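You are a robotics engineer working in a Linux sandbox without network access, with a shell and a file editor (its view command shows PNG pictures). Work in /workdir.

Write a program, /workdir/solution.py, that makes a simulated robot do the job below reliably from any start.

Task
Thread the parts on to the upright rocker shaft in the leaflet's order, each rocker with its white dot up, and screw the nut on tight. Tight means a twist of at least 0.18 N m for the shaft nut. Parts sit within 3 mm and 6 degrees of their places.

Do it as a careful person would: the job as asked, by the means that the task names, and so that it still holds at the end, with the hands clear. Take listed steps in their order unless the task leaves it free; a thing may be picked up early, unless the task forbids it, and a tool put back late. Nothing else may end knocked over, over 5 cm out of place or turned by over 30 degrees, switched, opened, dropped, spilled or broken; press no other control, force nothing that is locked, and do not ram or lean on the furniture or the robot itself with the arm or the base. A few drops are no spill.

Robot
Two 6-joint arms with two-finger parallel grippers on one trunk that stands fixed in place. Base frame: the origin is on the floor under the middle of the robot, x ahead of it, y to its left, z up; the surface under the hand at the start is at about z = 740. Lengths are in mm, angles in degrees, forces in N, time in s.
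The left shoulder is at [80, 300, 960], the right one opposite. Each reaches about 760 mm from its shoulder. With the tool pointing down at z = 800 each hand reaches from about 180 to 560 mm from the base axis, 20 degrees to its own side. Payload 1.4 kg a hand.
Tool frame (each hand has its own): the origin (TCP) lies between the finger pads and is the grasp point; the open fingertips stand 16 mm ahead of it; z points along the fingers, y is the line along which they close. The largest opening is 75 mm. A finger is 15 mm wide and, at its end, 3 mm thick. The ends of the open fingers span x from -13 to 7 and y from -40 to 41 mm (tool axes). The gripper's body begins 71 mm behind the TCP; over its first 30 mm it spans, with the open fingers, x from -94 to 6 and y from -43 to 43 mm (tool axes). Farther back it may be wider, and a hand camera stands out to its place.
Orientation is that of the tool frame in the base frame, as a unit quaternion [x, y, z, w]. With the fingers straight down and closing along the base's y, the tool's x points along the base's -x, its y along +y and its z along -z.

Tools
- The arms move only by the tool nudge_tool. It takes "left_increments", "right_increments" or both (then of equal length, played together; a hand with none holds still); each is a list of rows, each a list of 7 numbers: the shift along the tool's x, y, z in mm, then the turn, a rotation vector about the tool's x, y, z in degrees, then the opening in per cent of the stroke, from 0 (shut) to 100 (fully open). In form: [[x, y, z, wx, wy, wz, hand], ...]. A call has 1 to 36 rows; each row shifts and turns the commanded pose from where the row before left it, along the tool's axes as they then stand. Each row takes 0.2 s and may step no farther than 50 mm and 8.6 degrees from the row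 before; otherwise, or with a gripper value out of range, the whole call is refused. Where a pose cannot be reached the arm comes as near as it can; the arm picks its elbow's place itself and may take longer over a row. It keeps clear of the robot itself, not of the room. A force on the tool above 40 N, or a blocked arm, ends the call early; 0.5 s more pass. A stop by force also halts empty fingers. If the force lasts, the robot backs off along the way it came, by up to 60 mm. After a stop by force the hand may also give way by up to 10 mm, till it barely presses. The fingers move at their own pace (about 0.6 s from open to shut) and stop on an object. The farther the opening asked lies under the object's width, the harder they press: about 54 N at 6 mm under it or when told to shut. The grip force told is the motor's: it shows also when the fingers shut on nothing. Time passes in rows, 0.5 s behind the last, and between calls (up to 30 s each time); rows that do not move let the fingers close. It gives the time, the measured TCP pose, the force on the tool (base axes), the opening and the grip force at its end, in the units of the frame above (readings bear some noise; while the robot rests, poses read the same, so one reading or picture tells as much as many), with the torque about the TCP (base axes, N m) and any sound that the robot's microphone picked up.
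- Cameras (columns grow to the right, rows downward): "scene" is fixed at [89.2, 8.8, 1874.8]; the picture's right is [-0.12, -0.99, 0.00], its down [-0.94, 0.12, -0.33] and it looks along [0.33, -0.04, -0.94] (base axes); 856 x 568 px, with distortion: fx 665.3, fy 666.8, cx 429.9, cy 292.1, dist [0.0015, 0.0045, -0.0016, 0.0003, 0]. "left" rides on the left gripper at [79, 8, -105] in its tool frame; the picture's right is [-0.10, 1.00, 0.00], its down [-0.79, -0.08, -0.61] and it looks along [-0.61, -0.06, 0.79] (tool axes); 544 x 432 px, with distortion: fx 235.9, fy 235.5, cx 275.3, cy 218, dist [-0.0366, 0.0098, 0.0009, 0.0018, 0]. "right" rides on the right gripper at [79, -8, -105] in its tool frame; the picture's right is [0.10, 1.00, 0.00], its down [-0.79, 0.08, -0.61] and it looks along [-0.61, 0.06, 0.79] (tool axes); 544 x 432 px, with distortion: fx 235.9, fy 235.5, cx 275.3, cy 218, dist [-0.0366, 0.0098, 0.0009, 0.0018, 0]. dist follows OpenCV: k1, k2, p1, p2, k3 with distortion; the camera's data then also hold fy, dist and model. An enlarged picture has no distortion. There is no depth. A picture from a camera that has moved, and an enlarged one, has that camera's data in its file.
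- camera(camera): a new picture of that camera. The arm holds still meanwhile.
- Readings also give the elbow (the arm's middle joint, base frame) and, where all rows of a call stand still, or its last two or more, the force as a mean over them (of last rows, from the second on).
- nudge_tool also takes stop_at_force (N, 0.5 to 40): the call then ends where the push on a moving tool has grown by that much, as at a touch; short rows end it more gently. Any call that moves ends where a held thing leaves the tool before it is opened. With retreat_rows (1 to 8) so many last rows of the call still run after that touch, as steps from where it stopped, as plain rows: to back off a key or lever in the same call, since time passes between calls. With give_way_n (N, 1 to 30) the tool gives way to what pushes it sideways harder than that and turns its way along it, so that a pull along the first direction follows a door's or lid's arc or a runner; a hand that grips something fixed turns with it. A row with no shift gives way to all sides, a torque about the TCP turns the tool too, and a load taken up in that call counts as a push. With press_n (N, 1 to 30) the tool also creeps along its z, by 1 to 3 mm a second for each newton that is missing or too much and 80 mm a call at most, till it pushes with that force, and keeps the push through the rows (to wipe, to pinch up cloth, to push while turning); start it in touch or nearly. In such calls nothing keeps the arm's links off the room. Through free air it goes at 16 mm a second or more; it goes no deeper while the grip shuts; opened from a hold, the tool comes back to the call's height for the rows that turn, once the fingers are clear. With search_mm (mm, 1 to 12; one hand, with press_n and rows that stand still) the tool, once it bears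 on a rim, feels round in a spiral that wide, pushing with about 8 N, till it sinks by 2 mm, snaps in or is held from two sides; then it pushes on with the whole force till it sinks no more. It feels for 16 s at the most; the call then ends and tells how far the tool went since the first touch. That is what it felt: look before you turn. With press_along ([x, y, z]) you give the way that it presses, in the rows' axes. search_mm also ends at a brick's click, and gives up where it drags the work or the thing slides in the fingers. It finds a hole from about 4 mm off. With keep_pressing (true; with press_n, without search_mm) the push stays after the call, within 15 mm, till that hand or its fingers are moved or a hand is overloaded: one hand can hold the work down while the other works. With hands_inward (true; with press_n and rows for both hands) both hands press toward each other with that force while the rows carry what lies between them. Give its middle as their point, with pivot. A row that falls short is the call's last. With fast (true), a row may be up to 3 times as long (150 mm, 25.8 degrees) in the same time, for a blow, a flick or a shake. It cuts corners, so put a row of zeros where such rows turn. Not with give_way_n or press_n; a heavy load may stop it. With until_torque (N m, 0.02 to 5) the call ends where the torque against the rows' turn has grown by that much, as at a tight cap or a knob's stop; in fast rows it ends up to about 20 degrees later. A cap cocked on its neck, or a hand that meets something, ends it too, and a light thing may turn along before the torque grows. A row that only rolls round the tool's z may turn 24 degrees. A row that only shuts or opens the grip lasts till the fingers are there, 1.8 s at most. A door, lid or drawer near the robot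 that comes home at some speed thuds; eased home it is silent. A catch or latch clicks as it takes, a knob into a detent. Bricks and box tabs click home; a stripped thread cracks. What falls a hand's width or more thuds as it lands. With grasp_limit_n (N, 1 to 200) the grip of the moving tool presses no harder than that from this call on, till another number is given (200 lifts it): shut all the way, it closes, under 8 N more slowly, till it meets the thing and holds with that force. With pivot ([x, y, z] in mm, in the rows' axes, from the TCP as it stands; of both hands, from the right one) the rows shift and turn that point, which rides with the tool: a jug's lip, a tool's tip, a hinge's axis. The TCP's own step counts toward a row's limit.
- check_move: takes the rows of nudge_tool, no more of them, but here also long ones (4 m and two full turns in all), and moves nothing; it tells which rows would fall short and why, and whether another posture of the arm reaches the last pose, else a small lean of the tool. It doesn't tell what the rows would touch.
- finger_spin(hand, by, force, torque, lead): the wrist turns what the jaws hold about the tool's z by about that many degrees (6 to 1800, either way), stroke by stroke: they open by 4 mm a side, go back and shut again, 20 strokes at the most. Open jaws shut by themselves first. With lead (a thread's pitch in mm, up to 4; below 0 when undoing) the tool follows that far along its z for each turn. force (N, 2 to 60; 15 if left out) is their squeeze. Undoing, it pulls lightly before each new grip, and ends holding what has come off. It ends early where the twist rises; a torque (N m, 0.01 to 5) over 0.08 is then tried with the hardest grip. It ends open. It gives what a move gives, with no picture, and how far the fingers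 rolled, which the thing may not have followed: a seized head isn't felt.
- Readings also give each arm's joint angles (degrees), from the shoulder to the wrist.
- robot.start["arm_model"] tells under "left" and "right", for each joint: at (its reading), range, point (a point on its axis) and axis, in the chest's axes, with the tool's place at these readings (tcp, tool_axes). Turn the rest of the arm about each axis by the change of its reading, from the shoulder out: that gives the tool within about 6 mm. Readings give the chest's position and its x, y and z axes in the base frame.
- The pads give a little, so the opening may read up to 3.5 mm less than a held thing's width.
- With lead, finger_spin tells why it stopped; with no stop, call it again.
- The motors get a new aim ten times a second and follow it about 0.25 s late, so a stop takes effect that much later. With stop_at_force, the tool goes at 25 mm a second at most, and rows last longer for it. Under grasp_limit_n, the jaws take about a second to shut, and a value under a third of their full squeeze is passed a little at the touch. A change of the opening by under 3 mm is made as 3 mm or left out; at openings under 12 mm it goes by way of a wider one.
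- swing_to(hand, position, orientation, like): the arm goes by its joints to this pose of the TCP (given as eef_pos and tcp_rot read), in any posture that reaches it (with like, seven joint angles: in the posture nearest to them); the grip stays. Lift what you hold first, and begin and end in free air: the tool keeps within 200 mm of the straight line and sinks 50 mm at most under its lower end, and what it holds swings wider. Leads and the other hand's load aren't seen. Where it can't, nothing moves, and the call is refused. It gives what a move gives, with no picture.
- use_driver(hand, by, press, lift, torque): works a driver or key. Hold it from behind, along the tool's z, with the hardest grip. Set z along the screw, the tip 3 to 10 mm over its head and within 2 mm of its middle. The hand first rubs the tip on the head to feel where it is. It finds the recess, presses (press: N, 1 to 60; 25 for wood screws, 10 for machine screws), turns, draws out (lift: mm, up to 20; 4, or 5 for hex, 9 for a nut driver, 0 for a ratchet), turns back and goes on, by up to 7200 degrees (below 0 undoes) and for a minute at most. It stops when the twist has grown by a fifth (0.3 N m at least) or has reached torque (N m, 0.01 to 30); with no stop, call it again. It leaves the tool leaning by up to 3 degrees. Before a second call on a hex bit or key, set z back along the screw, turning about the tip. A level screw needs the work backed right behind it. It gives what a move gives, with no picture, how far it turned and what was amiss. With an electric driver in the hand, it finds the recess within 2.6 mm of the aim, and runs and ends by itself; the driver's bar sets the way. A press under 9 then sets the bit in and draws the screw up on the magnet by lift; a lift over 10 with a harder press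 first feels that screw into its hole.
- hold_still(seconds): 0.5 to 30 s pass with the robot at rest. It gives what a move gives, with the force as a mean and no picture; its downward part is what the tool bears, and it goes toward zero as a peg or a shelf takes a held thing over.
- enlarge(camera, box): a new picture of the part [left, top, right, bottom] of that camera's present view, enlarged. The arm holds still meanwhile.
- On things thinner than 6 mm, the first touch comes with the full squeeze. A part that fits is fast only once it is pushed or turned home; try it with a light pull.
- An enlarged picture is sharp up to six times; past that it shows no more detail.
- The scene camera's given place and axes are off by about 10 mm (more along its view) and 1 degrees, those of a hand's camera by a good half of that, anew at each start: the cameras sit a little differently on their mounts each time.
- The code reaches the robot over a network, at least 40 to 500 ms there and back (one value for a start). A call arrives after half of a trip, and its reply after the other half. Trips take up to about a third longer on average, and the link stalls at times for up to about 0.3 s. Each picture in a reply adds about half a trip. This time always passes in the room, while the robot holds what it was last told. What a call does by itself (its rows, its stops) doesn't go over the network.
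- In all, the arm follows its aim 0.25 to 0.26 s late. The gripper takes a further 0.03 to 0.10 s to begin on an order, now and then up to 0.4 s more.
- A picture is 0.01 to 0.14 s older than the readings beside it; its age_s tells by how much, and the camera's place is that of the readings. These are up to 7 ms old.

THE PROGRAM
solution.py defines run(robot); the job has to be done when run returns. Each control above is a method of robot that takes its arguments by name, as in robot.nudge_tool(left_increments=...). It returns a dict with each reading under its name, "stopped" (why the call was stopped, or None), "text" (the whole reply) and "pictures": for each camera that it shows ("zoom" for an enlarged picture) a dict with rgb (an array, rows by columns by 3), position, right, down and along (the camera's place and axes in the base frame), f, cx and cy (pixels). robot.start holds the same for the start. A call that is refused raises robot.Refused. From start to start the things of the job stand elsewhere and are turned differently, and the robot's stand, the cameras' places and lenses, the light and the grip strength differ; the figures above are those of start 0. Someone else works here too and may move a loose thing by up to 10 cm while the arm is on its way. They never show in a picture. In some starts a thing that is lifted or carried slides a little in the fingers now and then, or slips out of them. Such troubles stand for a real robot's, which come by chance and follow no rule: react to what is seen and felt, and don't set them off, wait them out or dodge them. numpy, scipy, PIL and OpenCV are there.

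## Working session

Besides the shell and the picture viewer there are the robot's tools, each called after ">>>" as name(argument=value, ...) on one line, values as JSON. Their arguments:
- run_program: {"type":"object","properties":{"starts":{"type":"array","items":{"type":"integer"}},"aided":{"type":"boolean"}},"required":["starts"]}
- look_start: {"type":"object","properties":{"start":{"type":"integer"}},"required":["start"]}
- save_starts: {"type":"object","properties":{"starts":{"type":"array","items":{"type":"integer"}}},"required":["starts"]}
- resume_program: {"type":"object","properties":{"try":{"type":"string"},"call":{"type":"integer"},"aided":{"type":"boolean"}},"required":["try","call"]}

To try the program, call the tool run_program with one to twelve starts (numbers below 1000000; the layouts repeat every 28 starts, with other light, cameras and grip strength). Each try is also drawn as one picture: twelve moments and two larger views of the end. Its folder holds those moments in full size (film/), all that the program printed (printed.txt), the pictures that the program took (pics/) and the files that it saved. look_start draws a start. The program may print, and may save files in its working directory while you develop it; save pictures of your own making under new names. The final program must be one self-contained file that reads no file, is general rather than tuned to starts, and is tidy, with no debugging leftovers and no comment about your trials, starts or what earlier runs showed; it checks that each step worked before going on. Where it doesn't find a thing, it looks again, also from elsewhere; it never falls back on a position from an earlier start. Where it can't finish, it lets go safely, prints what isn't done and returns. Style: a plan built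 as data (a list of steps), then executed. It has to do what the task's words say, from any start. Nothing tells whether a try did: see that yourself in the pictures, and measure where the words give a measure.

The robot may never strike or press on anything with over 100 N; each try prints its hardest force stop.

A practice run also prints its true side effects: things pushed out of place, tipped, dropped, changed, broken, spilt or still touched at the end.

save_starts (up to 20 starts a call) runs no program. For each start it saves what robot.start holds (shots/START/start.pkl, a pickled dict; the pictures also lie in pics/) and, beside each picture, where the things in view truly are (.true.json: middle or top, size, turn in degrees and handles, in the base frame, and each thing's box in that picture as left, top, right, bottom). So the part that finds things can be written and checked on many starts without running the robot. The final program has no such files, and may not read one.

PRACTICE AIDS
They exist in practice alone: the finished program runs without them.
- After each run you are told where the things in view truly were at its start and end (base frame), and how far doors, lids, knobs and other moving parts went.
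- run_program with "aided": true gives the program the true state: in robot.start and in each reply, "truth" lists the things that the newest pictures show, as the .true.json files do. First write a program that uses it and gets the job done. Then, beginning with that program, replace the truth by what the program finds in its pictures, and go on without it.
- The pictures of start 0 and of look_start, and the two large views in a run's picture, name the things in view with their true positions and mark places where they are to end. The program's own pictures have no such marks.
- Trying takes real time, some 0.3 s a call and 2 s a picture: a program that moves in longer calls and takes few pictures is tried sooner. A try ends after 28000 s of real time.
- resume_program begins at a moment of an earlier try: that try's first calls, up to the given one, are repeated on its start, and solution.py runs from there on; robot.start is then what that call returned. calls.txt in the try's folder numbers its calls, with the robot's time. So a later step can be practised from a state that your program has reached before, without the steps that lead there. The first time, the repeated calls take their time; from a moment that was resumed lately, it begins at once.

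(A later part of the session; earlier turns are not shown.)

```bash
cd /workdir && cat src/f_arm.py; cat build.sh dbg2.py resume.sh
```

```text
# ---------------------------------------------------------------- arms

class Trouble(Exception):
    """A step did not go as it should."""


class Wire:
    """An open line of edges."""

    frame = np.eye(4)

    def __init__(self, corners):
        self.corners = corners

    def edges(self, eye, pitch):
        return [line_points(a, b, pitch) for a, b in zip(self.corners, self.corners[1:])]

    def holds(self, points):
        return np.zeros(points.shape[:-1], bool)


def error_rates(side, poses):
    """How the hand's true pose depends on errors of the joints, the arm's stand and the tool, and on sag."""
    _, points, axes = posture(side, poses)
    tcp, tool = poses[..., None, :3, 3], np.swapaxes(poses[..., :3, :3], -1, -2)
    stand = np.eye(3) + 0 * tool

    def turns(about, through):
        return np.concatenate([np.radians(np.cross(about, tcp - through)), about], -1)

    def shifts(along):
        return np.concatenate([along, 0 * along], -1)

    levers = ((points[..., 4:5, :] - points[..., 1:4, :]) * np.cross(axes[..., 1:4, :], UP)).sum(-1) / 300
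    sag = turns(axes, points)[..., 1:4, :] * (levers - [0.9, 0.6, 0.1])[..., None]
    return np.swapaxes(np.concatenate([turns(axes, points), sag, shifts(tool), turns(tool, tcp), shifts(stand),
                                       turns(stand[..., :2, :], points[..., :1, :])], -2), -1, -2)


ERROR_DOUBT = spread(1.5, 1.5, 1.5, 2.5, 2, 2, 0.6, 0.6, 1.5, 3, 2, 3, 0.6, 0.6, 0.6, 16, 14, 5, 0.8, 0.8)
LOCAL_DOUBT = spread(1.0, 1.0, 0.8, 0.2, 0.2, 0.2)


def friction(side, reading):
    """Degrees by which each joint trails its aim; at the shoulder that grows with the reach."""
    reach = norm((carry(reading, WRIST) - foot_of(side))[:2])
    return np.array([0.22, 0.0018 * reach, 0.38, 0.33, 0.35, 0.25])


def folded(bearing):
    return np.array([230, bearing, 50, 0, 20, 0])


def best_parking(side, shot):
    """The polar pose at an arm's own side in which it hides the least of the work from the scene camera."""
    rng = np.random.default_rng(0)
    work = np.vstack([rng.normal((440, -10, TABLE), (100, 150, 0), (300, 3)),
                      rng.normal((440, 0, TABLE + TIP / 2), (50, 70, 60), (300, 3))])

    def merit(stop):
        picture, hulls = Picture(dict(shot, dist=None)), arm_hulls(side, from_polar(side, stop)[0])
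        for corners in hulls:
            picture.hide(corners)
        close = norm(np.vstack(hulls) - picture.frame[:3, 3]).min() < 150
        return picture.shows(picture.project(work)).mean() - close - (stop[0] + 4 * abs(stop[1])) / 20000

    return max((folded(bearing * side) + [out, 0, -out / 7, 0, 0, 0]
                for bearing in (80, 105, 130) for out in (0, 110, 220)), key=merit)


class Arm:
    """One arm with its camera. It learns from its pictures how far its readings are off, and moves in true poses."""

    def __init__(self, robot, name):
        self.robot, self.name, self.side = robot, name, SIDES[name]
        self.error, self.doubt = np.zeros(len(ERROR_DOUBT)), ERROR_DOUBT.copy()
        self.rng = np.random.default_rng(0)
        self.adrift = True        # the robot's own aim is not known exactly
        self.ways = np.zeros(6)   # the way each joint went last
        self.take(robot.start)
        self.aim, self.grip = self.reading.copy(), 100.0
        self.load = None          # the part in the hand, with its pose in the tool's frame
        self.lens = robot.start["pictures"][name]
        self.told_mount = inverse(self.reading) @ camera_pose(self.lens)
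        self.mount, self.mount_quality = self.told_mount, 0.2
        self.parking = best_parking(self.side, robot.start["pictures"]["scene"])

    def take(self, reply):
        self.reading = pose(reply[self.name + "_eef_pos"],
                            Rotation.from_quat(reply[self.name + "_tcp_rot"]).as_matrix())
        self.opening, self.torque = reply[self.name + "_opening"], reply[self.name + "_torque"]
        self.hitch = reply["stopped"] or next((why for key, why in reply.items() if "out of reach" in key), None)
        self.adrift |= bool(self.hitch)

    def offset(self, poses, readings, sign):
        twist = sign * error_rates(self.side, readings) @ self.error
        result = poses.copy()
        result[..., :3, 3] += twist[..., :3]
        result[..., :3, :3] = Rotation.from_rotvec(twist[..., 3:], degrees=True).as_matrix() @ poses[..., :3, :3]
        return result

    @property
    def pose(self):
        return self.offset(self.reading, self.reading, 1)

    @property
    def load_pose(self):
        return self.pose @ self.load.frame

    @property
    def is_parked(self):
        return norm(self.miss(from_polar(self.side, self.parking)[0])[:3]) < 60

    def readings_for(self, poses):
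        return self.offset(poses, self.offset(poses, poses, -1), -1)

    def freedom(self, poses):
        """For each pose the degrees left to the end of a joint, or the millimetres left to the robot's own body."""
        readings = self.readings_for(poses)
        spare = body_gap(self.side, readings)
        readings[:, 2, 3] += 5
        return np.minimum(freedom(posture(self.side, readings)[0]), spare)

    # -- moving

    def send(self, rows, **options):
        for first in range(0, len(rows), 36):
            self.take(self.robot.nudge_tool(**{self.name + "_increments": rows[first:first + 36]}, **options))
            if self.hitch:
                break
        if self.adrift:
            self.aim = self.reading.copy()
        return not self.hitch

    def rows_to(self, aim, step, fast):
        change = difference(aim, self.aim)
        count = int(max(norm(change[:3]) / step, norm(change[3:]) / (25 if fast else min(step / 2, 8.5)))) + 1
        rows = []
        for _ in range(count):
            back = self.aim[:3, :3].T
            rows.append([*(back @ change[:3] / count).tolist(), *(back @ change[3:] / count).tolist(), self.grip])
            self.aim = moved(self.aim, change[:3] / count, change[3:] / count)
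        return rows

    def rest(self, count=1):
        return [[0.0] * 6 + [self.grip]] * count

    def leading(self, reading):
        """The aim that brings the hand to a reading against the friction of the joints."""
        signs = np.array([-self.side, 1, 1, 1, self.side, -self.side])
        lead = error_rates(self.side, reading)[:, :6] @ (signs * self.ways * friction(self.side, reading))
        return moved(reading, lead[:3], lead[3:])

    def follow(self, poses, step=40.0, free=True, **options):
        """Goes through true poses; False after a stop. A free move also shows where the robot's own aim lies."""
        readings = self.readings_for(np.array(poses))
        rows = []
        for reading, way in zip(readings, np.diff(posture(self.side, np.array([self.reading, *readings]))[0], axis=0)):
            self.ways = np.clip(self.ways + way / 0.12, -1, 1)
            rows += self.rows_to(self.leading(reading), step, "fast" in options)
        if not self.send(rows + self.rest(), **options):
            return False
        if free:
            lag = difference(self.leading(self.reading), self.aim) * (1.0 if self.adrift else 0.3)
            self.aim, self.adrift = moved(self.aim, lag[:3], lag[3:]), False
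        return True

    def move(self, poses, step=40.0, free=True):
        if not self.follow(poses, step, free):
            raise Trouble(f"the {self.name} hand was stopped: {self.hitch}")
        if free and norm(self.miss(poses[-1])[:3]) > 25:
            raise Trouble(f"the {self.name} hand is off its way")

    def glide(self, stops):
        """Goes through polar stops that are known to be in free air."""
        self.move(from_polar(self.side, sweep(np.array([to_polar(self.side, self.pose), *stops]), 28.0))[1:])

    def wring(self, poses, **options):
        """Turns the load clockwise through these poses; gives the twist at the end, or that which stopped it."""
        if self.follow(poses, 17.0, free=False, **options):
            return self.torque[2]
        if "until_torque" in options and "torque" in self.hitch:
            return options["until_torque"]
        raise Trouble(f"the {self.name} hand was stopped: {self.hitch}")

    def miss(self, target):
        return difference(target, self.pose)

    def settle(self, target, within=(1.5, 1.5, 1.5)):
        """Tries until the hand is about so near the target along x, y and z."""
        for _ in range(5):
            if norm(self.miss(target)[:3] / within) < 1:
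                return
            self.move([target], 10.0)
        if norm(self.miss(target)[:3] / within) > 4:
            raise Trouble(f"the {self.name} hand does not get to its place")

    def open_to(self, width, **options):
        self.grip = float(np.clip(width / 0.75, 0, 100))
        self.send(self.rest(), **options)

    def route(self, target, room, gap):
        """Poses along a way to the target that leaves about this gap, or None. A load stays over the bench."""
        load = [Block(self.load.corners, drawn=False)] if self.load else []
        ends = np.array([to_polar(self.side, self.pose), to_polar(self.side, target)])
        opening = max(self.opening, 0.75 * self.grip)
        end_poses = from_polar(self.side, ends)
        end_gaps, end_freedom = room.clearance(self.side, end_poses, opening, load), self.freedom(end_poses)
        least_inland = min(room.inland(end_poses).min() - 15, 60) if load else 0

        def free(stops):
            poses = from_polar(self.side, stops)
            growth = 0.008 * gap * norm(poses[:, None, :3, 3] - end_poses[:, :3, 3])
            able = self.freedom(poses) >= np.minimum((end_freedom - 3 + growth / 3).min(1), gap / 3)
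            able &= room.inland(poses) >= least_inland
            if able.any():
                needed = np.minimum((end_gaps - 2 + growth[able]).min(1), gap)
                able[able] = room.clearance(self.side, poses[able], opening, load) >= needed
            return able

        way = find_way(ends, free, self.rng)
        return None if way is None else from_polar(self.side, sweep(shortened(way, free, self.rng), 6.0 + gap))

    def travel(self, target, room):
        for gap in (22, 14, 8, 4):
            way = self.route(target, room, gap)
            if way is not None:
                return self.move(way[1:])
        raise Trouble(f"there is no free way for the {self.name} hand")

    # -- looking

    def picture(self, points, margin=12.0):
        """An enlarged picture of the surroundings of some points."""
        whole = Picture(dict(self.lens, dist=None), self.pose @ self.mount)
        shot = zoom(self.robot, self.name, whole, points, margin, 4.0)
        self.reading = camera_pose(shot) @ inverse(self.told_mount)
        return Picture(shot, self.pose @ self.mount)

    def hand_solids(self):
        return placed(fingers(round(self.opening)) + [PALM], self.pose)

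    def without_hand(self, picture):
        for hull, frame in self.hand_solids():
            picture.hide(carry(frame, hull.corners))
        return picture

    def overview(self):
        shot = self.robot.camera(camera=self.name)["pictures"][self.name]
        return self.without_hand(Picture(shot, self.pose @ self.mount))

    def close_up(self, points, margin):
        return self.without_hand(self.picture(points, margin))

    def view(self, corners, doubt):
        """A close-up of where a thing with these corners may be."""
        doubt = doubt + self.doubt_at(np.mean(corners, 0))
        return self.close_up(corners, 8 + 2 * np.sqrt(np.trace(doubt[:3, :3])))

    def find(self, picture, solids, expected, doubt, least, screens=(), tries=24):
        """Fits a thing near where it is expected, and learns from that; gives its pose, or None."""
        doubt = doubt + self.doubt_at(expected[:3, 3])
        fit = locate(picture, solids, expected, doubt, screens, tries)
        if fit.quality < least:
            return None
        if surprise(fit.frame, expected, doubt) > 40:
            return fit.frame
        seen = self.learn(fit, expected, doubt)
        picture.frame = self.pose @ self.mount
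        return seen

    def calibrate_camera(self):
        """Finds from the outline of the open fingers where the camera sits on the hand."""
        shot = self.robot.enlarge(camera=self.name, box=[160, 150, 390, 330])["pictures"]["zoom"]
        picture = Picture(shot, self.told_mount)
        edges = placed([Wire((FINGER_EDGE + [0, self.opening / 2, 0]) * [1, sign, 1]) for sign in (1, -1)], np.eye(4))
        (_, start), = search(picture, edges, [pose(self.told_mount[:3, 2] * d) for d in range(-30, 31, 2)], 20)
        fit = refine([picture], edges, start, spread(9, 6, 9, 0.4, 0.4, 0.4), prior=np.eye(4))
        if fit.quality > self.mount_quality:
            self.mount, self.mount_quality = inverse(fit.frame) @ self.told_mount, fit.quality

    def rates_at(self, place):
        """How a thing at this place seems to move as the errors change."""
        rates = -error_rates(self.side, self.reading)
        rates[:3] += np.radians(np.cross(rates[3:].T, place - self.pose[:3, 3])).T
        return rates

    def doubt_at(self, place):
        rates = self.rates_at(place)
        return rates @ self.doubt @ rates.T + LOCAL_DOUBT

    def learn(self, fit, expected, doubt):
        """Corrects the errors from where a thing was seen; gives its pose as it seems after that."""
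        in_hand = inverse(self.pose) @ fit.frame
        gain = self.doubt @ self.rates_at(expected[:3, 3]).T @ np.linalg.inv(doubt)
        self.error = self.error + gain @ difference(fit.frame, expected)
        self.doubt = self.doubt - gain @ (doubt - fit.doubt) @ gain.T
        return self.pose @ in_hand


def zoom(robot, camera, whole, points, margin, most):
    pixels = whole.project(points)
    half = (np.ptp(pixels, axis=0) / 2 + margin * whole.scale(np.mean(points, 0))) / whole.size
    half = np.clip(half.max(), 0.5 / most, 0.5) * whole.size
    middle = np.clip((pixels.min(0) + pixels.max(0)) / 2, half, whole.size - half)
    corners = np.r_[middle - half, middle + half].round().astype(int).tolist()
    return robot.enlarge(camera=camera, box=corners)["pictures"]["zoom"]
#!/bin/bash
cd /workdir; if [ "$1" = exp ]; then cat src/[a-y]_*.py dbg.py exp.py > solution.py; elif [ "$1" = dbg ]; then cat src/[a-y]_*.py dbg.py dbg2.py > solution.py; else cat src/[a-y]_*.py > solution.py; fi; python3 -m py_compile solution.py


# ---- tracing (development only)
import traceback, base64, builtins
_spy=[None]
def log(*a):
    _spy[0].f.write(' '.join(str(x) for x in a)+'\n'); _spy[0].f.flush()
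def print(*a):
    builtins.print(f'[{_spy[0].n}]',*a); log('## PRINT',*a)
def near_truth(place,r=60,low=700):
    T=getattr(_spy[0],'truth',None) or []
    return [(t['name'][:3],*t['centre'],t['yaw'],t.get('tilt')) for t in sorted(T,key=lambda t:t['centre'][2]) if norm(np.array(t['centre'][:2])-place[:2])<r and t['centre'][2]>low and 'yaw' in t]
_locate=locate
def locate(picture,solids,prior,doubt,screens=(),tries=24,pitch=1.0):
    t=time.process_time(); fit=_locate(picture,solids,prior,doubt,screens,tries,pitch)
    who=traceback.extract_stack(limit=4); who=[w.name for w in who if w.name not in('locate','find','wrapped')][-1]
    extra=''
    if who=='see_load':
        tr=[t for t in near_truth(fit.frame[:3,3],30) if abs(t[3]-fit.frame[2,3]-8)<9]; extra=f'yaw {yaw_of(fit.frame):.1f} z {fit.frame[2,3]:.1f} tilt {tilt_of(fit.frame):.1f} true {[(t[3:]) for t in tr]}'
    log(f'# fit d{_n[0]+1:03d} {who} q{fit.quality:.2f} d',difference(fit.frame,prior).round(1),extra)
    im=draw(picture,solids,fit.frame,screens); _n[0]+=1; cv2.imwrite(f'd{_n[0]:03d}_{who}.jpg',im); return fit
_choose=choose
def choose(bench,arms,parts,*a):
    t=time.process_time(); c=_choose(bench,arms,parts,*a)
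    log('## choice',c.how,c.part.kind.name,c.part.frame[:2,3].round(),round(yaw_of(c.part.frame)),c.hold.arm.name,c.hold[1:],f'm{c.merit:.1f}',tuple(np.round(c.goal,1).tolist()) if c.how in('take','roll') else np.round(c.goal[-1]) if c.how=='push' else (c.goal[:2,3].round(),round(yaw_of(c.goal))),f'cpu{time.process_time()-t:.1f}'); return c
_ev=eviction
def eviction(bench,arms):
    c=_ev(bench,arms)
    if c: log('## evict',c.how,c.part.kind.name,c.part.frame[:2,3].round(),round(yaw_of(c.part.frame)),c.hold.arm.name,c.hold[1:],f'm{c.merit:.1f}',np.round(c.goal[-1]) if c.how=='push' else (c.goal[:2,3].round(),round(yaw_of(c.goal))))
    return c
_identify=identify
def identify(picture,place,screens=()):
    p=_identify(picture,place,screens); log('## lump',place[:2],p and (p.kind.name+(f' FALLEN{KINDS.index(p.kind)}' if p.kind.tumble else ''),p.frame[:2,3].round(),round(yaw_of(p.frame)),round(tilt_of(p.frame)))); return p
_bf=best_fit
def best_fit(picture,solids,guesses,reach,doubt,screens=(),pitch=1.2):
    fit=_bf(picture,solids,guesses,reach,doubt,screens,pitch); who=traceback.extract_stack(limit=2)[0].name
    if who not in('identify','find_plate'):
        _n[0]+=1; log(f'# best d{_n[0]:03d} {who} q{fit.quality:.2f}',fit.frame[:3,3].round(1),f'yaw {yaw_of(fit.frame):.1f} tilt {tilt_of(fit.frame):.1f}'); cv2.imwrite(f'd{_n[0]:03d}_{who}.jpg',draw(picture,solids,fit.frame,screens))
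    return fit
_fos=Bench.find_on_shaft
def fos(self,kind,*a):
    p=_fos(self,kind,*a); log('## stack',kind.name,p and difference(p.frame,self.on_shaft(self.seat)).round(1)[[2,5]],'truth',[(t[0],*t[3:]) for t in near_truth(self.plate[:3,3],45,760)]); return p
Bench.find_on_shaft=fos
_follow=Arm.follow
def follow(self,poses,step=40.0,free=True,**o):
    r=_follow(self,poses,step,free,**o); who=[w.name for w in traceback.extract_stack(limit=5) if w.name not in('follow','move','travel','settle')][-1]
    log('   >',who,'miss',self.miss(poses[-1]).round(1),'free %.0f'%self.freedom(np.array(poses)).min()); return r
Arm.follow=follow
_cc=Arm.calibrate_camera
def cc(self):
    _cc(self); log('## mount',round(self.mount_quality,2),difference(self.mount,self.told_mount))
Arm.calibrate_camera=cc
def _plain(x):
    if isinstance(x,Part): return ('Part',x.kind.name,x.frame,[k for k in KINDS if k.name==x.kind.name].index(x.kind),x.likeness)
    if isinstance(x,list): return [_plain(y) for y in x]
    return x
def _rich(x):
    if isinstance(x,tuple) and x and isinstance(x[0],str) and x[0]=='Part': return Part([k for k in KINDS if k.name==x[1]][int(x[3]) if len(x)>3 else 0],x[2],*x[4:])
    if isinstance(x,list): return [_rich(y) for y in x]
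    return x
def dump_state(job,name):
    objs=[job,job.bench,*job.arms]
    S=[{k:_plain(v) for k,v in vars(o).items() if k not in('robot','bench','arms','whole','earlier','reply','lens','rng')} for o in objs]
    S[2]['lens'],S[3]['lens']=[dict(a.lens,rgb=a.lens['rgb']*0) for a in job.arms]
    import zlib; open(name,'wb').write(zlib.compress(pickle.dumps(S)))
_co=carry_out
def carry_out(job,step):
    i=[s is step for s in PLAN].index(True); log(f'## STEP {i} {step.name} at call {_spy[0].n}'); dump_state(job,f'state_{i:02d}_{_spy[0].n}.z')
    return _co(job,step)
RESUME=None
_run=run
def run(robot):
    if RESUME:
        import zlib; i,n,blob=RESUME; S=pickle.loads(zlib.decompress(base64.b64decode(blob)))
        robot.start.setdefault('pictures',{}); robot.start['pictures'].update(left=S[2]['lens'],right=S[3]['lens'],scene=dict(S[2]['lens'],position=[0,0,9000]))
        if 'left_eef_pos' not in robot.start: robot.start.update({k:v for k,v in robot.hold_still(seconds=0.5).items() if k!='pictures'}); n+=1
    _spy[0]=Spy(robot); t=time.process_time()
    try:
        if RESUME:
            _spy[0].n=n; job=Job(_spy[0])
            for o,s in zip([job,job.bench,*job.arms],S): vars(o).update({k:_rich(v) for k,v in s.items()})
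            job.bench.earlier=job.bench.look_at_shaft()
            if 'experiment' in globals(): experiment(job)
            else:
                for step in PLAN[i:]:
                    if not carry_out(job,step): print('Not done',step.name); break
        else: _run(_spy[0])
    except Exception: traceback.print_exc(limit=-4)
    pickle.dump(({a:b for a,b in robot.start.items() if a!='pictures'},_spy[0].rec),open('rec.pkl','wb'))
    print('cpu',round(time.process_time()-t))
_wring=Arm.wring
def wring(self,poses,**o):
    limit=o.get('until_torque'); T=near_truth(poses[0][:3,3],45,930); r=_wring(self,poses,**o); self.wrung=r>=SNUG or not limit
    if self.wrung:
        log('## WRING',len(poses),limit,r,'gf',_spy[0].rec[-1][3][self.name+'_gripper_force'],'before',[(t[0],t[4]) for t in T])
    return r
Arm.wring=wring
_lg=Job.let_go
def let_go(self,arm,opening):
    nut=arm.load is not None and arm.load.kind is NUT and getattr(arm,'wrung',0)
    _lg(self,arm,opening)
    if nut:
        arm.picture(self.bench.newest.corners,60); log('## AFTER',[(t[0],t[4]) for t in near_truth(self.bench.plate[:3,3],45,930)])
Job.let_go=let_go
#!/bin/bash
# resume.sh RUN STEP [expfile] : debug build that goes on from that step
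cd /workdir; ./build.sh dbg; f=$(ls runs/$1*/state_$(printf %02d $2)_*.z | head -1); n=$(echo $f | sed 's/.*_\([0-9]*\)\.z/\1/')
echo "RESUME=($2,$n,'$(base64 -w0 $f)')" >> solution.py; [ -n "$3" ] && cat $3 >> solution.py; echo "resume $(dirname $f | xargs basename) call $n"
```

```bash
cd /workdir && ls runs/090_start1051 runs/090_start1051/film; ls runs/090_start1051/pics | wc -l; cat runs/090_start1051/printed.txt; wc -l runs/090_start1051/calls.txt; head -5 runs/090_start1051/calls.txt | cut -c1-300
```

```text
runs/090_start1051:
calls.txt
film
film.png
pics
printed.txt
solution.py

runs/090_start1051/film:
00_0s.png
01_248s.png
02_522s.png
03_845s.png
04_986s.png
05_1201s.png
06_1397s.png
07_1505s.png
08_1620s.png
09_1674s.png
10_1791s.png
11_2057s.png
624
thread on a pedestal: the pedestal lies otherwise than it did
thread on a pedestal: the pedestal lies otherwise than it did
thread on a red exhaust rocker: the shaft is not to be made out
thread on a collar: the shaft is not to be made out
thread on a collar: the shaft is not to be made out
start the nut on its thread: the shaft is not to be made out
875 runs/090_start1051/calls.txt
1 5.3 s nudge_tool
2 11.2 s nudge_tool
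3 11.5 s camera
4 12.1 s enlarge
5 13.9 s camera
```

```bash
cd /workdir && cat mk.py; ls runs/090_start1051/pics | grep png | awk '{printf "%s ", $1}' | fold -w 200 | head -60; python3 dots.py 090_start1040 090_start1052 090_start1053 090_start1054 090_start1055 090_start1056 090_start1057 090_start1058 090_start1059 090_start1060 090_start1061
```

```text
import sys,cv2,numpy as np
# mk.py out cols scale files...
out,cols,sc=sys.argv[1],int(sys.argv[2]),float(sys.argv[3])
ims=[cv2.imread(f) for f in sys.argv[4:]]
H=max(i.shape[0] for i in ims);W=max(i.shape[1] for i in ims)
o=[]
for f,i in zip(sys.argv[4:],ims):
    i=cv2.copyMakeBorder(i,0,H-i.shape[0],0,W-i.shape[1],0); i=cv2.resize(i,None,fx=sc,fy=sc,interpolation=cv2.INTER_AREA)
    cv2.putText(i,f.split('/')[-1][:-4],(4,16),0,.5,(0,255,255),1); o.append(i)
while len(o)%cols: o.append(o[0]*0)
cv2.imwrite(out,np.vstack([np.hstack(o[i:i+cols]) for i in range(0,len(o),cols)]))
000_left.png 000_right.png 000_scene.png 005_scene.png 006_zoom.png 007_scene.png 008_zoom.png 009_scene.png 010_zoom.png 011_zoom.png 013_zoom.png 014_zoom.png 016_zoom.png 018_zoom.png 020_zoom.png 
021_zoom.png 023_zoom.png 025_zoom.png 026_zoom.png 028_zoom.png 029_zoom.png 031_zoom.png 032_zoom.png 034_zoom.png 036_zoom.png 037_zoom.png 041_zoom.png 042_zoom.png 044_zoom.png 045_zoom.png 048_z
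oom.png 050_zoom.png 055_zoom.png 056_zoom.png 059_zoom.png 060_zoom.png 062_zoom.png 065_zoom.png 067_scene.png 068_scene.png 073_zoom.png 075_zoom.png 081_zoom.png 083_zoom.png 095_zoom.png 098_zoom
.png 104_scene.png 105_zoom.png 106_scene.png 107_zoom.png 108_scene.png 111_zoom.png 113_zoom.png 119_zoom.png 121_zoom.png 133_zoom.png 135_zoom.png 142_scene.png 143_zoom.png 144_scene.png 145_zoom
.png 146_scene.png 149_zoom.png 151_zoom.png 157_zoom.png 159_zoom.png 170_zoom.png 172_zoom.png 178_scene.png 179_zoom.png 180_scene.png 181_zoom.png 182_scene.png 185_zoom.png 187_zoom.png 192_zoom.
png 195_zoom.png 208_scene.png 209_zoom.png 210_scene.png 211_zoom.png 212_scene.png 215_zoom.png 217_zoom.png 223_zoom.png 225_zoom.png 235_zoom.png 238_zoom.png 243_scene.png 244_zoom.png 245_scene.
png 246_zoom.png 247_scene.png 250_zoom.png 252_zoom.png 259_zoom.png 265_scene.png 266_zoom.png 270_zoom.png 272_zoom.png 278_zoom.png 280_zoom.png 290_zoom.png 292_zoom.png 298_scene.png 299_zoom.pn
g 300_scene.png 301_zoom.png 302_scene.png 305_zoom.png 307_zoom.png 312_zoom.png 320_scene.png 321_zoom.png 324_zoom.png 326_zoom.png 332_zoom.png 334_zoom.png 348_zoom.png 350_zoom.png 357_scene.png
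 358_zoom.png 359_scene.png 360_zoom.png 361_scene.png 364_zoom.png 366_zoom.png 371_zoom.png 373_zoom.png 378_zoom.png 380_zoom.png 387_zoom.png 389_zoom.png 394_zoom.png 396_zoom.png 409_zoom.png 42
4_zoom.png 431_scene.png 432_zoom.png 433_scene.png 434_zoom.png 435_scene.png 438_zoom.png 440_zoom.png 445_zoom.png 447_zoom.png 457_zoom.png 460_zoom.png 466_scene.png 467_zoom.png 468_scene.png 46
9_zoom.png 470_scene.png 474_zoom.png 478_scene.png 479_zoom.png 480_zoom.png 481_zoom.png 482_zoom.png 483_zoom.png 484_zoom.png 485_zoom.png 486_zoom.png 487_zoom.png 488_scene.png 489_zoom.png 490_
scene.png 494_zoom.png 498_scene.png 499_zoom.png 500_zoom.png 501_zoom.png 502_zoom.png 503_zoom.png 504_zoom.png 505_zoom.png 506_zoom.png 507_zoom.png 508_scene.png 509_zoom.png 510_scene.png 514_z
oom.png 517_zoom.png 524_scene.png 525_zoom.png 529_zoom.png 532_zoom.png 538_scene.png 539_zoom.png 540_zoom.png 544_zoom.png 546_zoom.png 552_zoom.png 560_scene.png 561_zoom.png 565_zoom.png 567_zoo
m.png 572_zoom.png 574_zoom.png 581_zoom.png 583_zoom.png 588_scene.png 589_zoom.png 590_scene.png 591_zoom.png 592_scene.png 595_zoom.png 597_zoom.png 602_zoom.png 609_scene.png 610_zoom.png 613_zoom
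.png 615_zoom.png 620_zoom.png 622_zoom.png 625_zoom.png 631_scene.png 632_zoom.png 633_zoom.png 634_zoom.png 635_zoom.png 636_zoom.png 637_zoom.png 638_zoom.png 639_zoom.png 640_scene.png 641_zoom.pn
g 642_scene.png 646_zoom.png 648_zoom.png 653_zoom.png 655_zoom.png 663_zoom.png 665_zoom.png 671_scene.png 672_zoom.png 673_scene.png 674_zoom.png 675_scene.png 679_zoom.png 681_zoom.png 688_zoom.png
 690_zoom.png 693_zoom.png 699_scene.png 700_zoom.png 701_zoom.png 702_zoom.png 703_zoom.png 704_zoom.png 705_zoom.png 706_zoom.png 707_scene.png 708_zoom.png 709_scene.png 713_zoom.png 715_zoom.png 7
20_zoom.png 722_zoom.png 725_zoom.png 732_scene.png 733_zoom.png 734_zoom.png 735_zoom.png 736_zoom.png 737_zoom.png 738_zoom.png 739_zoom.png 740_scene.png 741_zoom.png 742_scene.png 743_zoom.png 746
_zoom.png 748_zoom.png 755_zoom.png 757_zoom.png 766_scene.png 767_zoom.png 768_scene.png 769_zoom.png 770_scene.png 773_zoom.png 775_zoom.png 780_zoom.png 782_zoom.png 787_zoom.png 789_zoom.png 792_z
oom.png 798_scene.png 799_zoom.png 800_zoom.png 801_zoom.png 802_zoom.png 803_zoom.png 804_zoom.png 805_scene.png 806_zoom.png 807_scene.png 810_zoom.png 812_zoom.png 817_zoom.png 819_zoom.png 826_sce
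ne.png 827_zoom.png 830_zoom.png 832_zoom.png 849_zoom.png 868_zoom.png 886_zoom.png 905_zoom.png 921_scene.png 922_zoom.png runs/090_start1040 12
runs/090_start1052 12
runs/090_start1053 12
runs/090_start1054 12
runs/090_start1055 13
runs/090_start1056 12
runs/090_start1057 12
runs/090_start1058 12
runs/090_start1059 12
runs/090_start1060 12
runs/090_start1061 12
```

View /workdir/view/a.png

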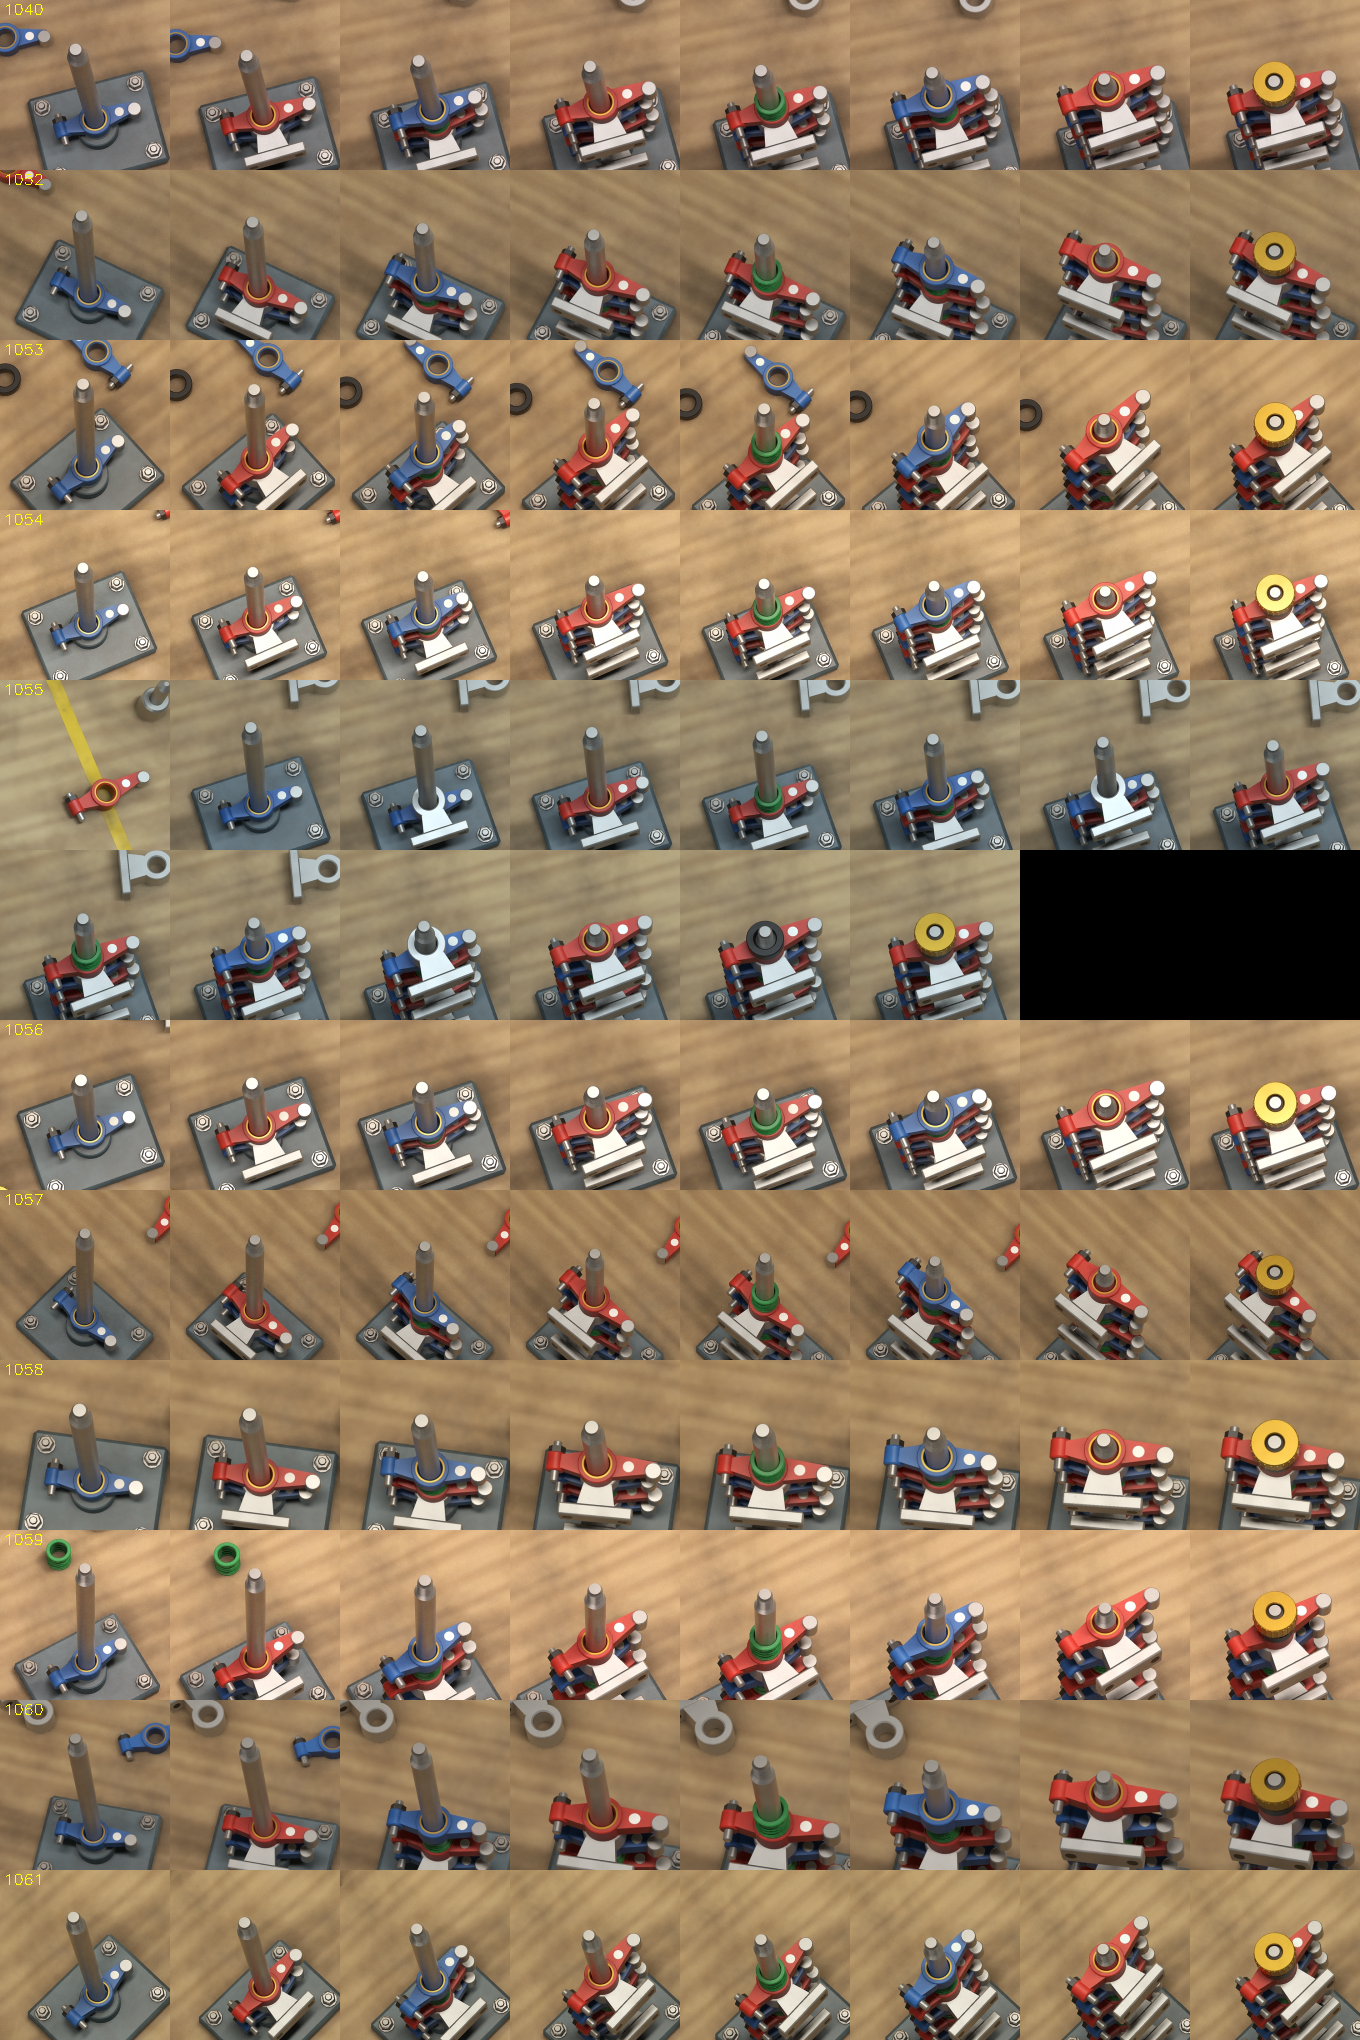

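```bash
cd /workdir && P=runs/090_start1051/pics; python3 mk.py view/a.png 4 0.6 $P/434_zoom.png $P/435_scene.png $P/438_zoom.png $P/440_zoom.png $P/445_zoom.png $P/447_zoom.png $P/457_zoom.png $P/460_zoom.png $P/466_scene.png $P/467_zoom.png $P/469_zoom.png $P/470_scene.png; sed -n '405,445p' runs/090_start1051/calls.txt | tr '\n' ';'
```

```text
405 872.5 s nudge_tool;406 874.4 s nudge_tool;407 876.6 s nudge_tool;408 879.1 s nudge_tool;409 880.6 s nudge_tool;410 883.2 s nudge_tool;411 884.1 s nudge_tool;412 887.5 s nudge_tool;413 888.6 s nudge_tool;414 888.9 s enlarge;415 891.1 s nudge_tool;416 891.4 s enlarge;417 893.2 s nudge_tool;418 894.3 s nudge_tool;419 896.9 s nudge_tool;420 905.2 s nudge_tool;421 906.8 s nudge_tool;422 907.0 s camera;423 907.4 s enlarge;424 908.8 s camera;425 909.2 s enlarge;426 909.5 s camera;427 914.7 s nudge_tool;428 923.1 s nudge_tool;429 925.1 s nudge_tool;430 925.4 s enlarge;431 926.9 s nudge_tool;432 935.4 s nudge_tool;433 938.8 s nudge_tool;434 939.0 s camera;435 939.6 s enlarge;436 944.0 s enlarge;437 950.5 s enlarge;438 955.4 s enlarge;439 960.3 s enlarge;440 965.8 s enlarge;441 969.7 s enlarge;442 973.8 s enlarge;443 978.1 s enlarge;444 986.4 s camera;445 986.8 s enlarge;
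```

View /workdir/view/a.png

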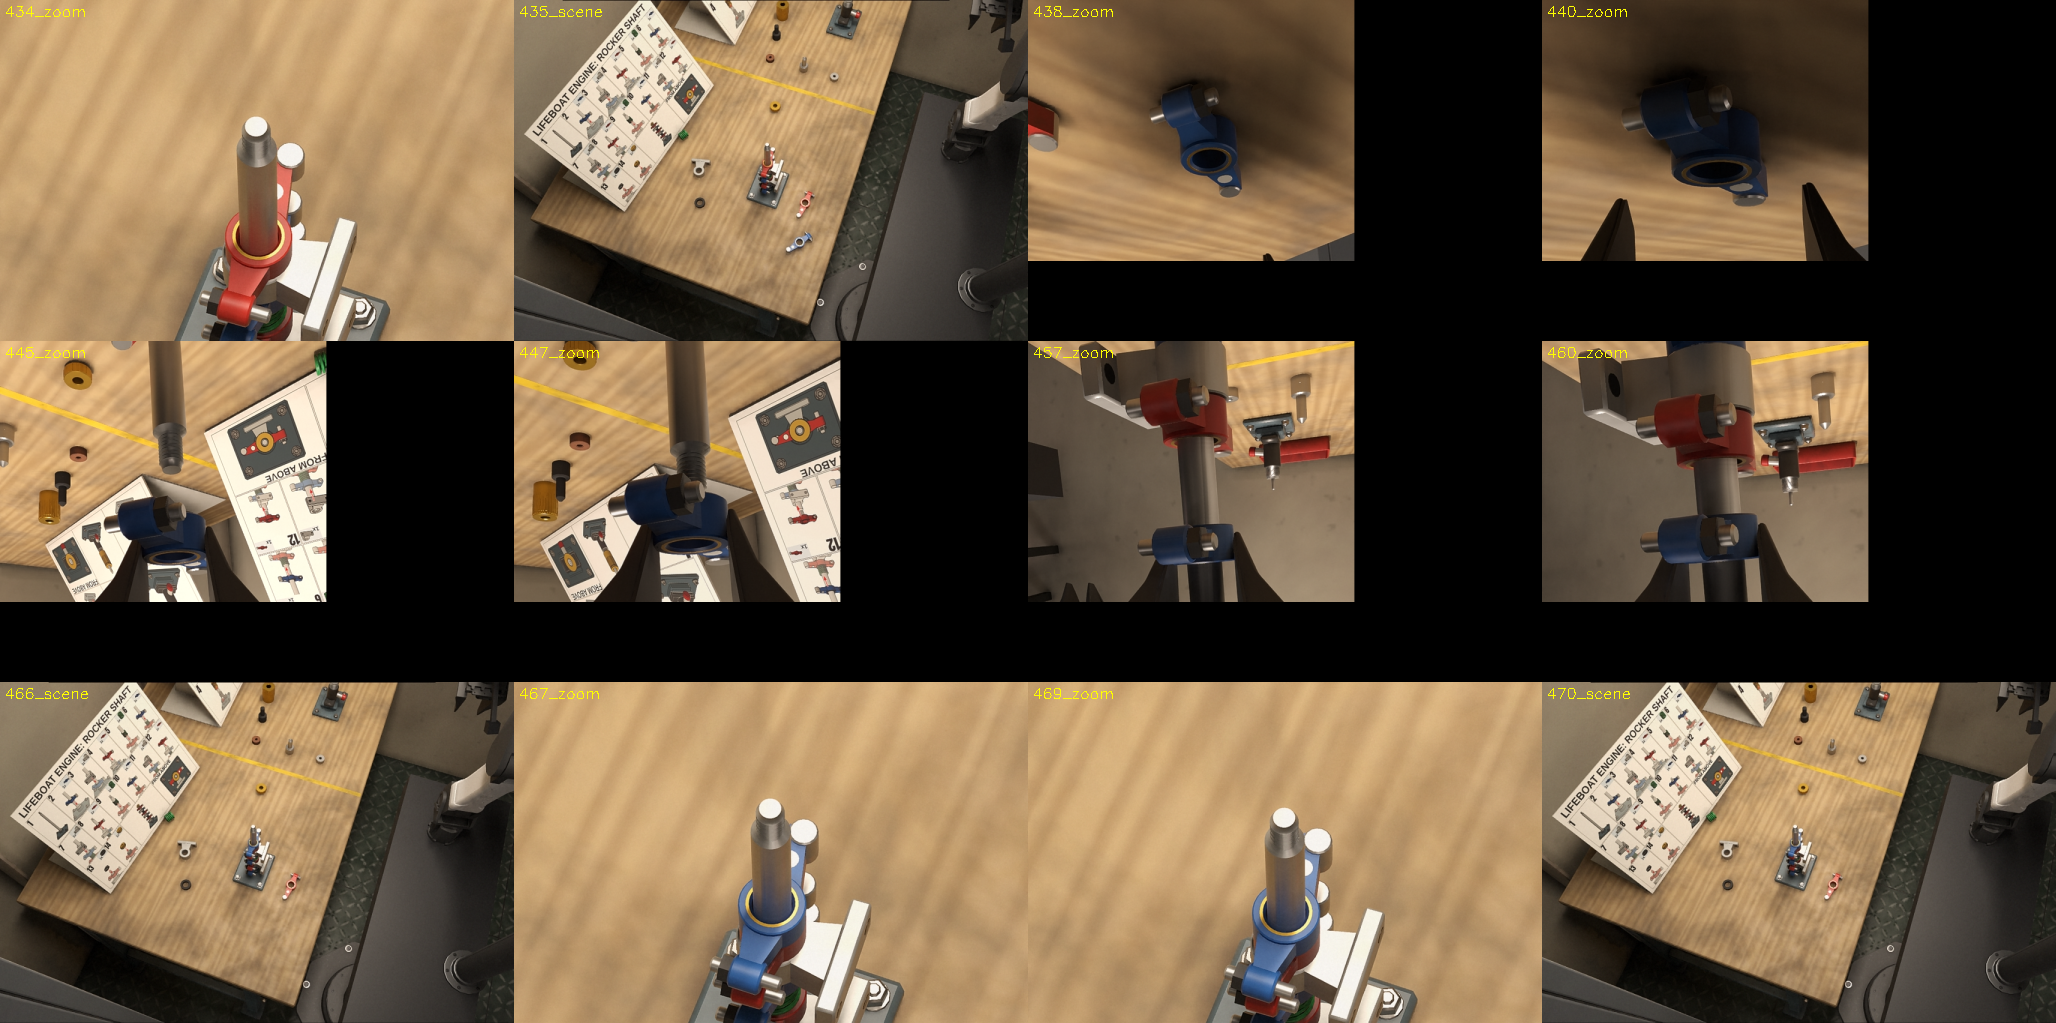

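```bash
cd /workdir && P=runs/090_start1051/pics; python3 mk.py view/a.png 4 0.6 $P/361_scene.png $P/364_zoom.png $P/366_zoom.png $P/371_zoom.png $P/373_zoom.png $P/378_zoom.png $P/380_zoom.png $P/387_zoom.png $P/389_zoom.png $P/394_zoom.png $P/396_zoom.png $P/409_zoom.png $P/424_zoom.png $P/431_scene.png $P/432_zoom.png
```

```text
(no output)
```

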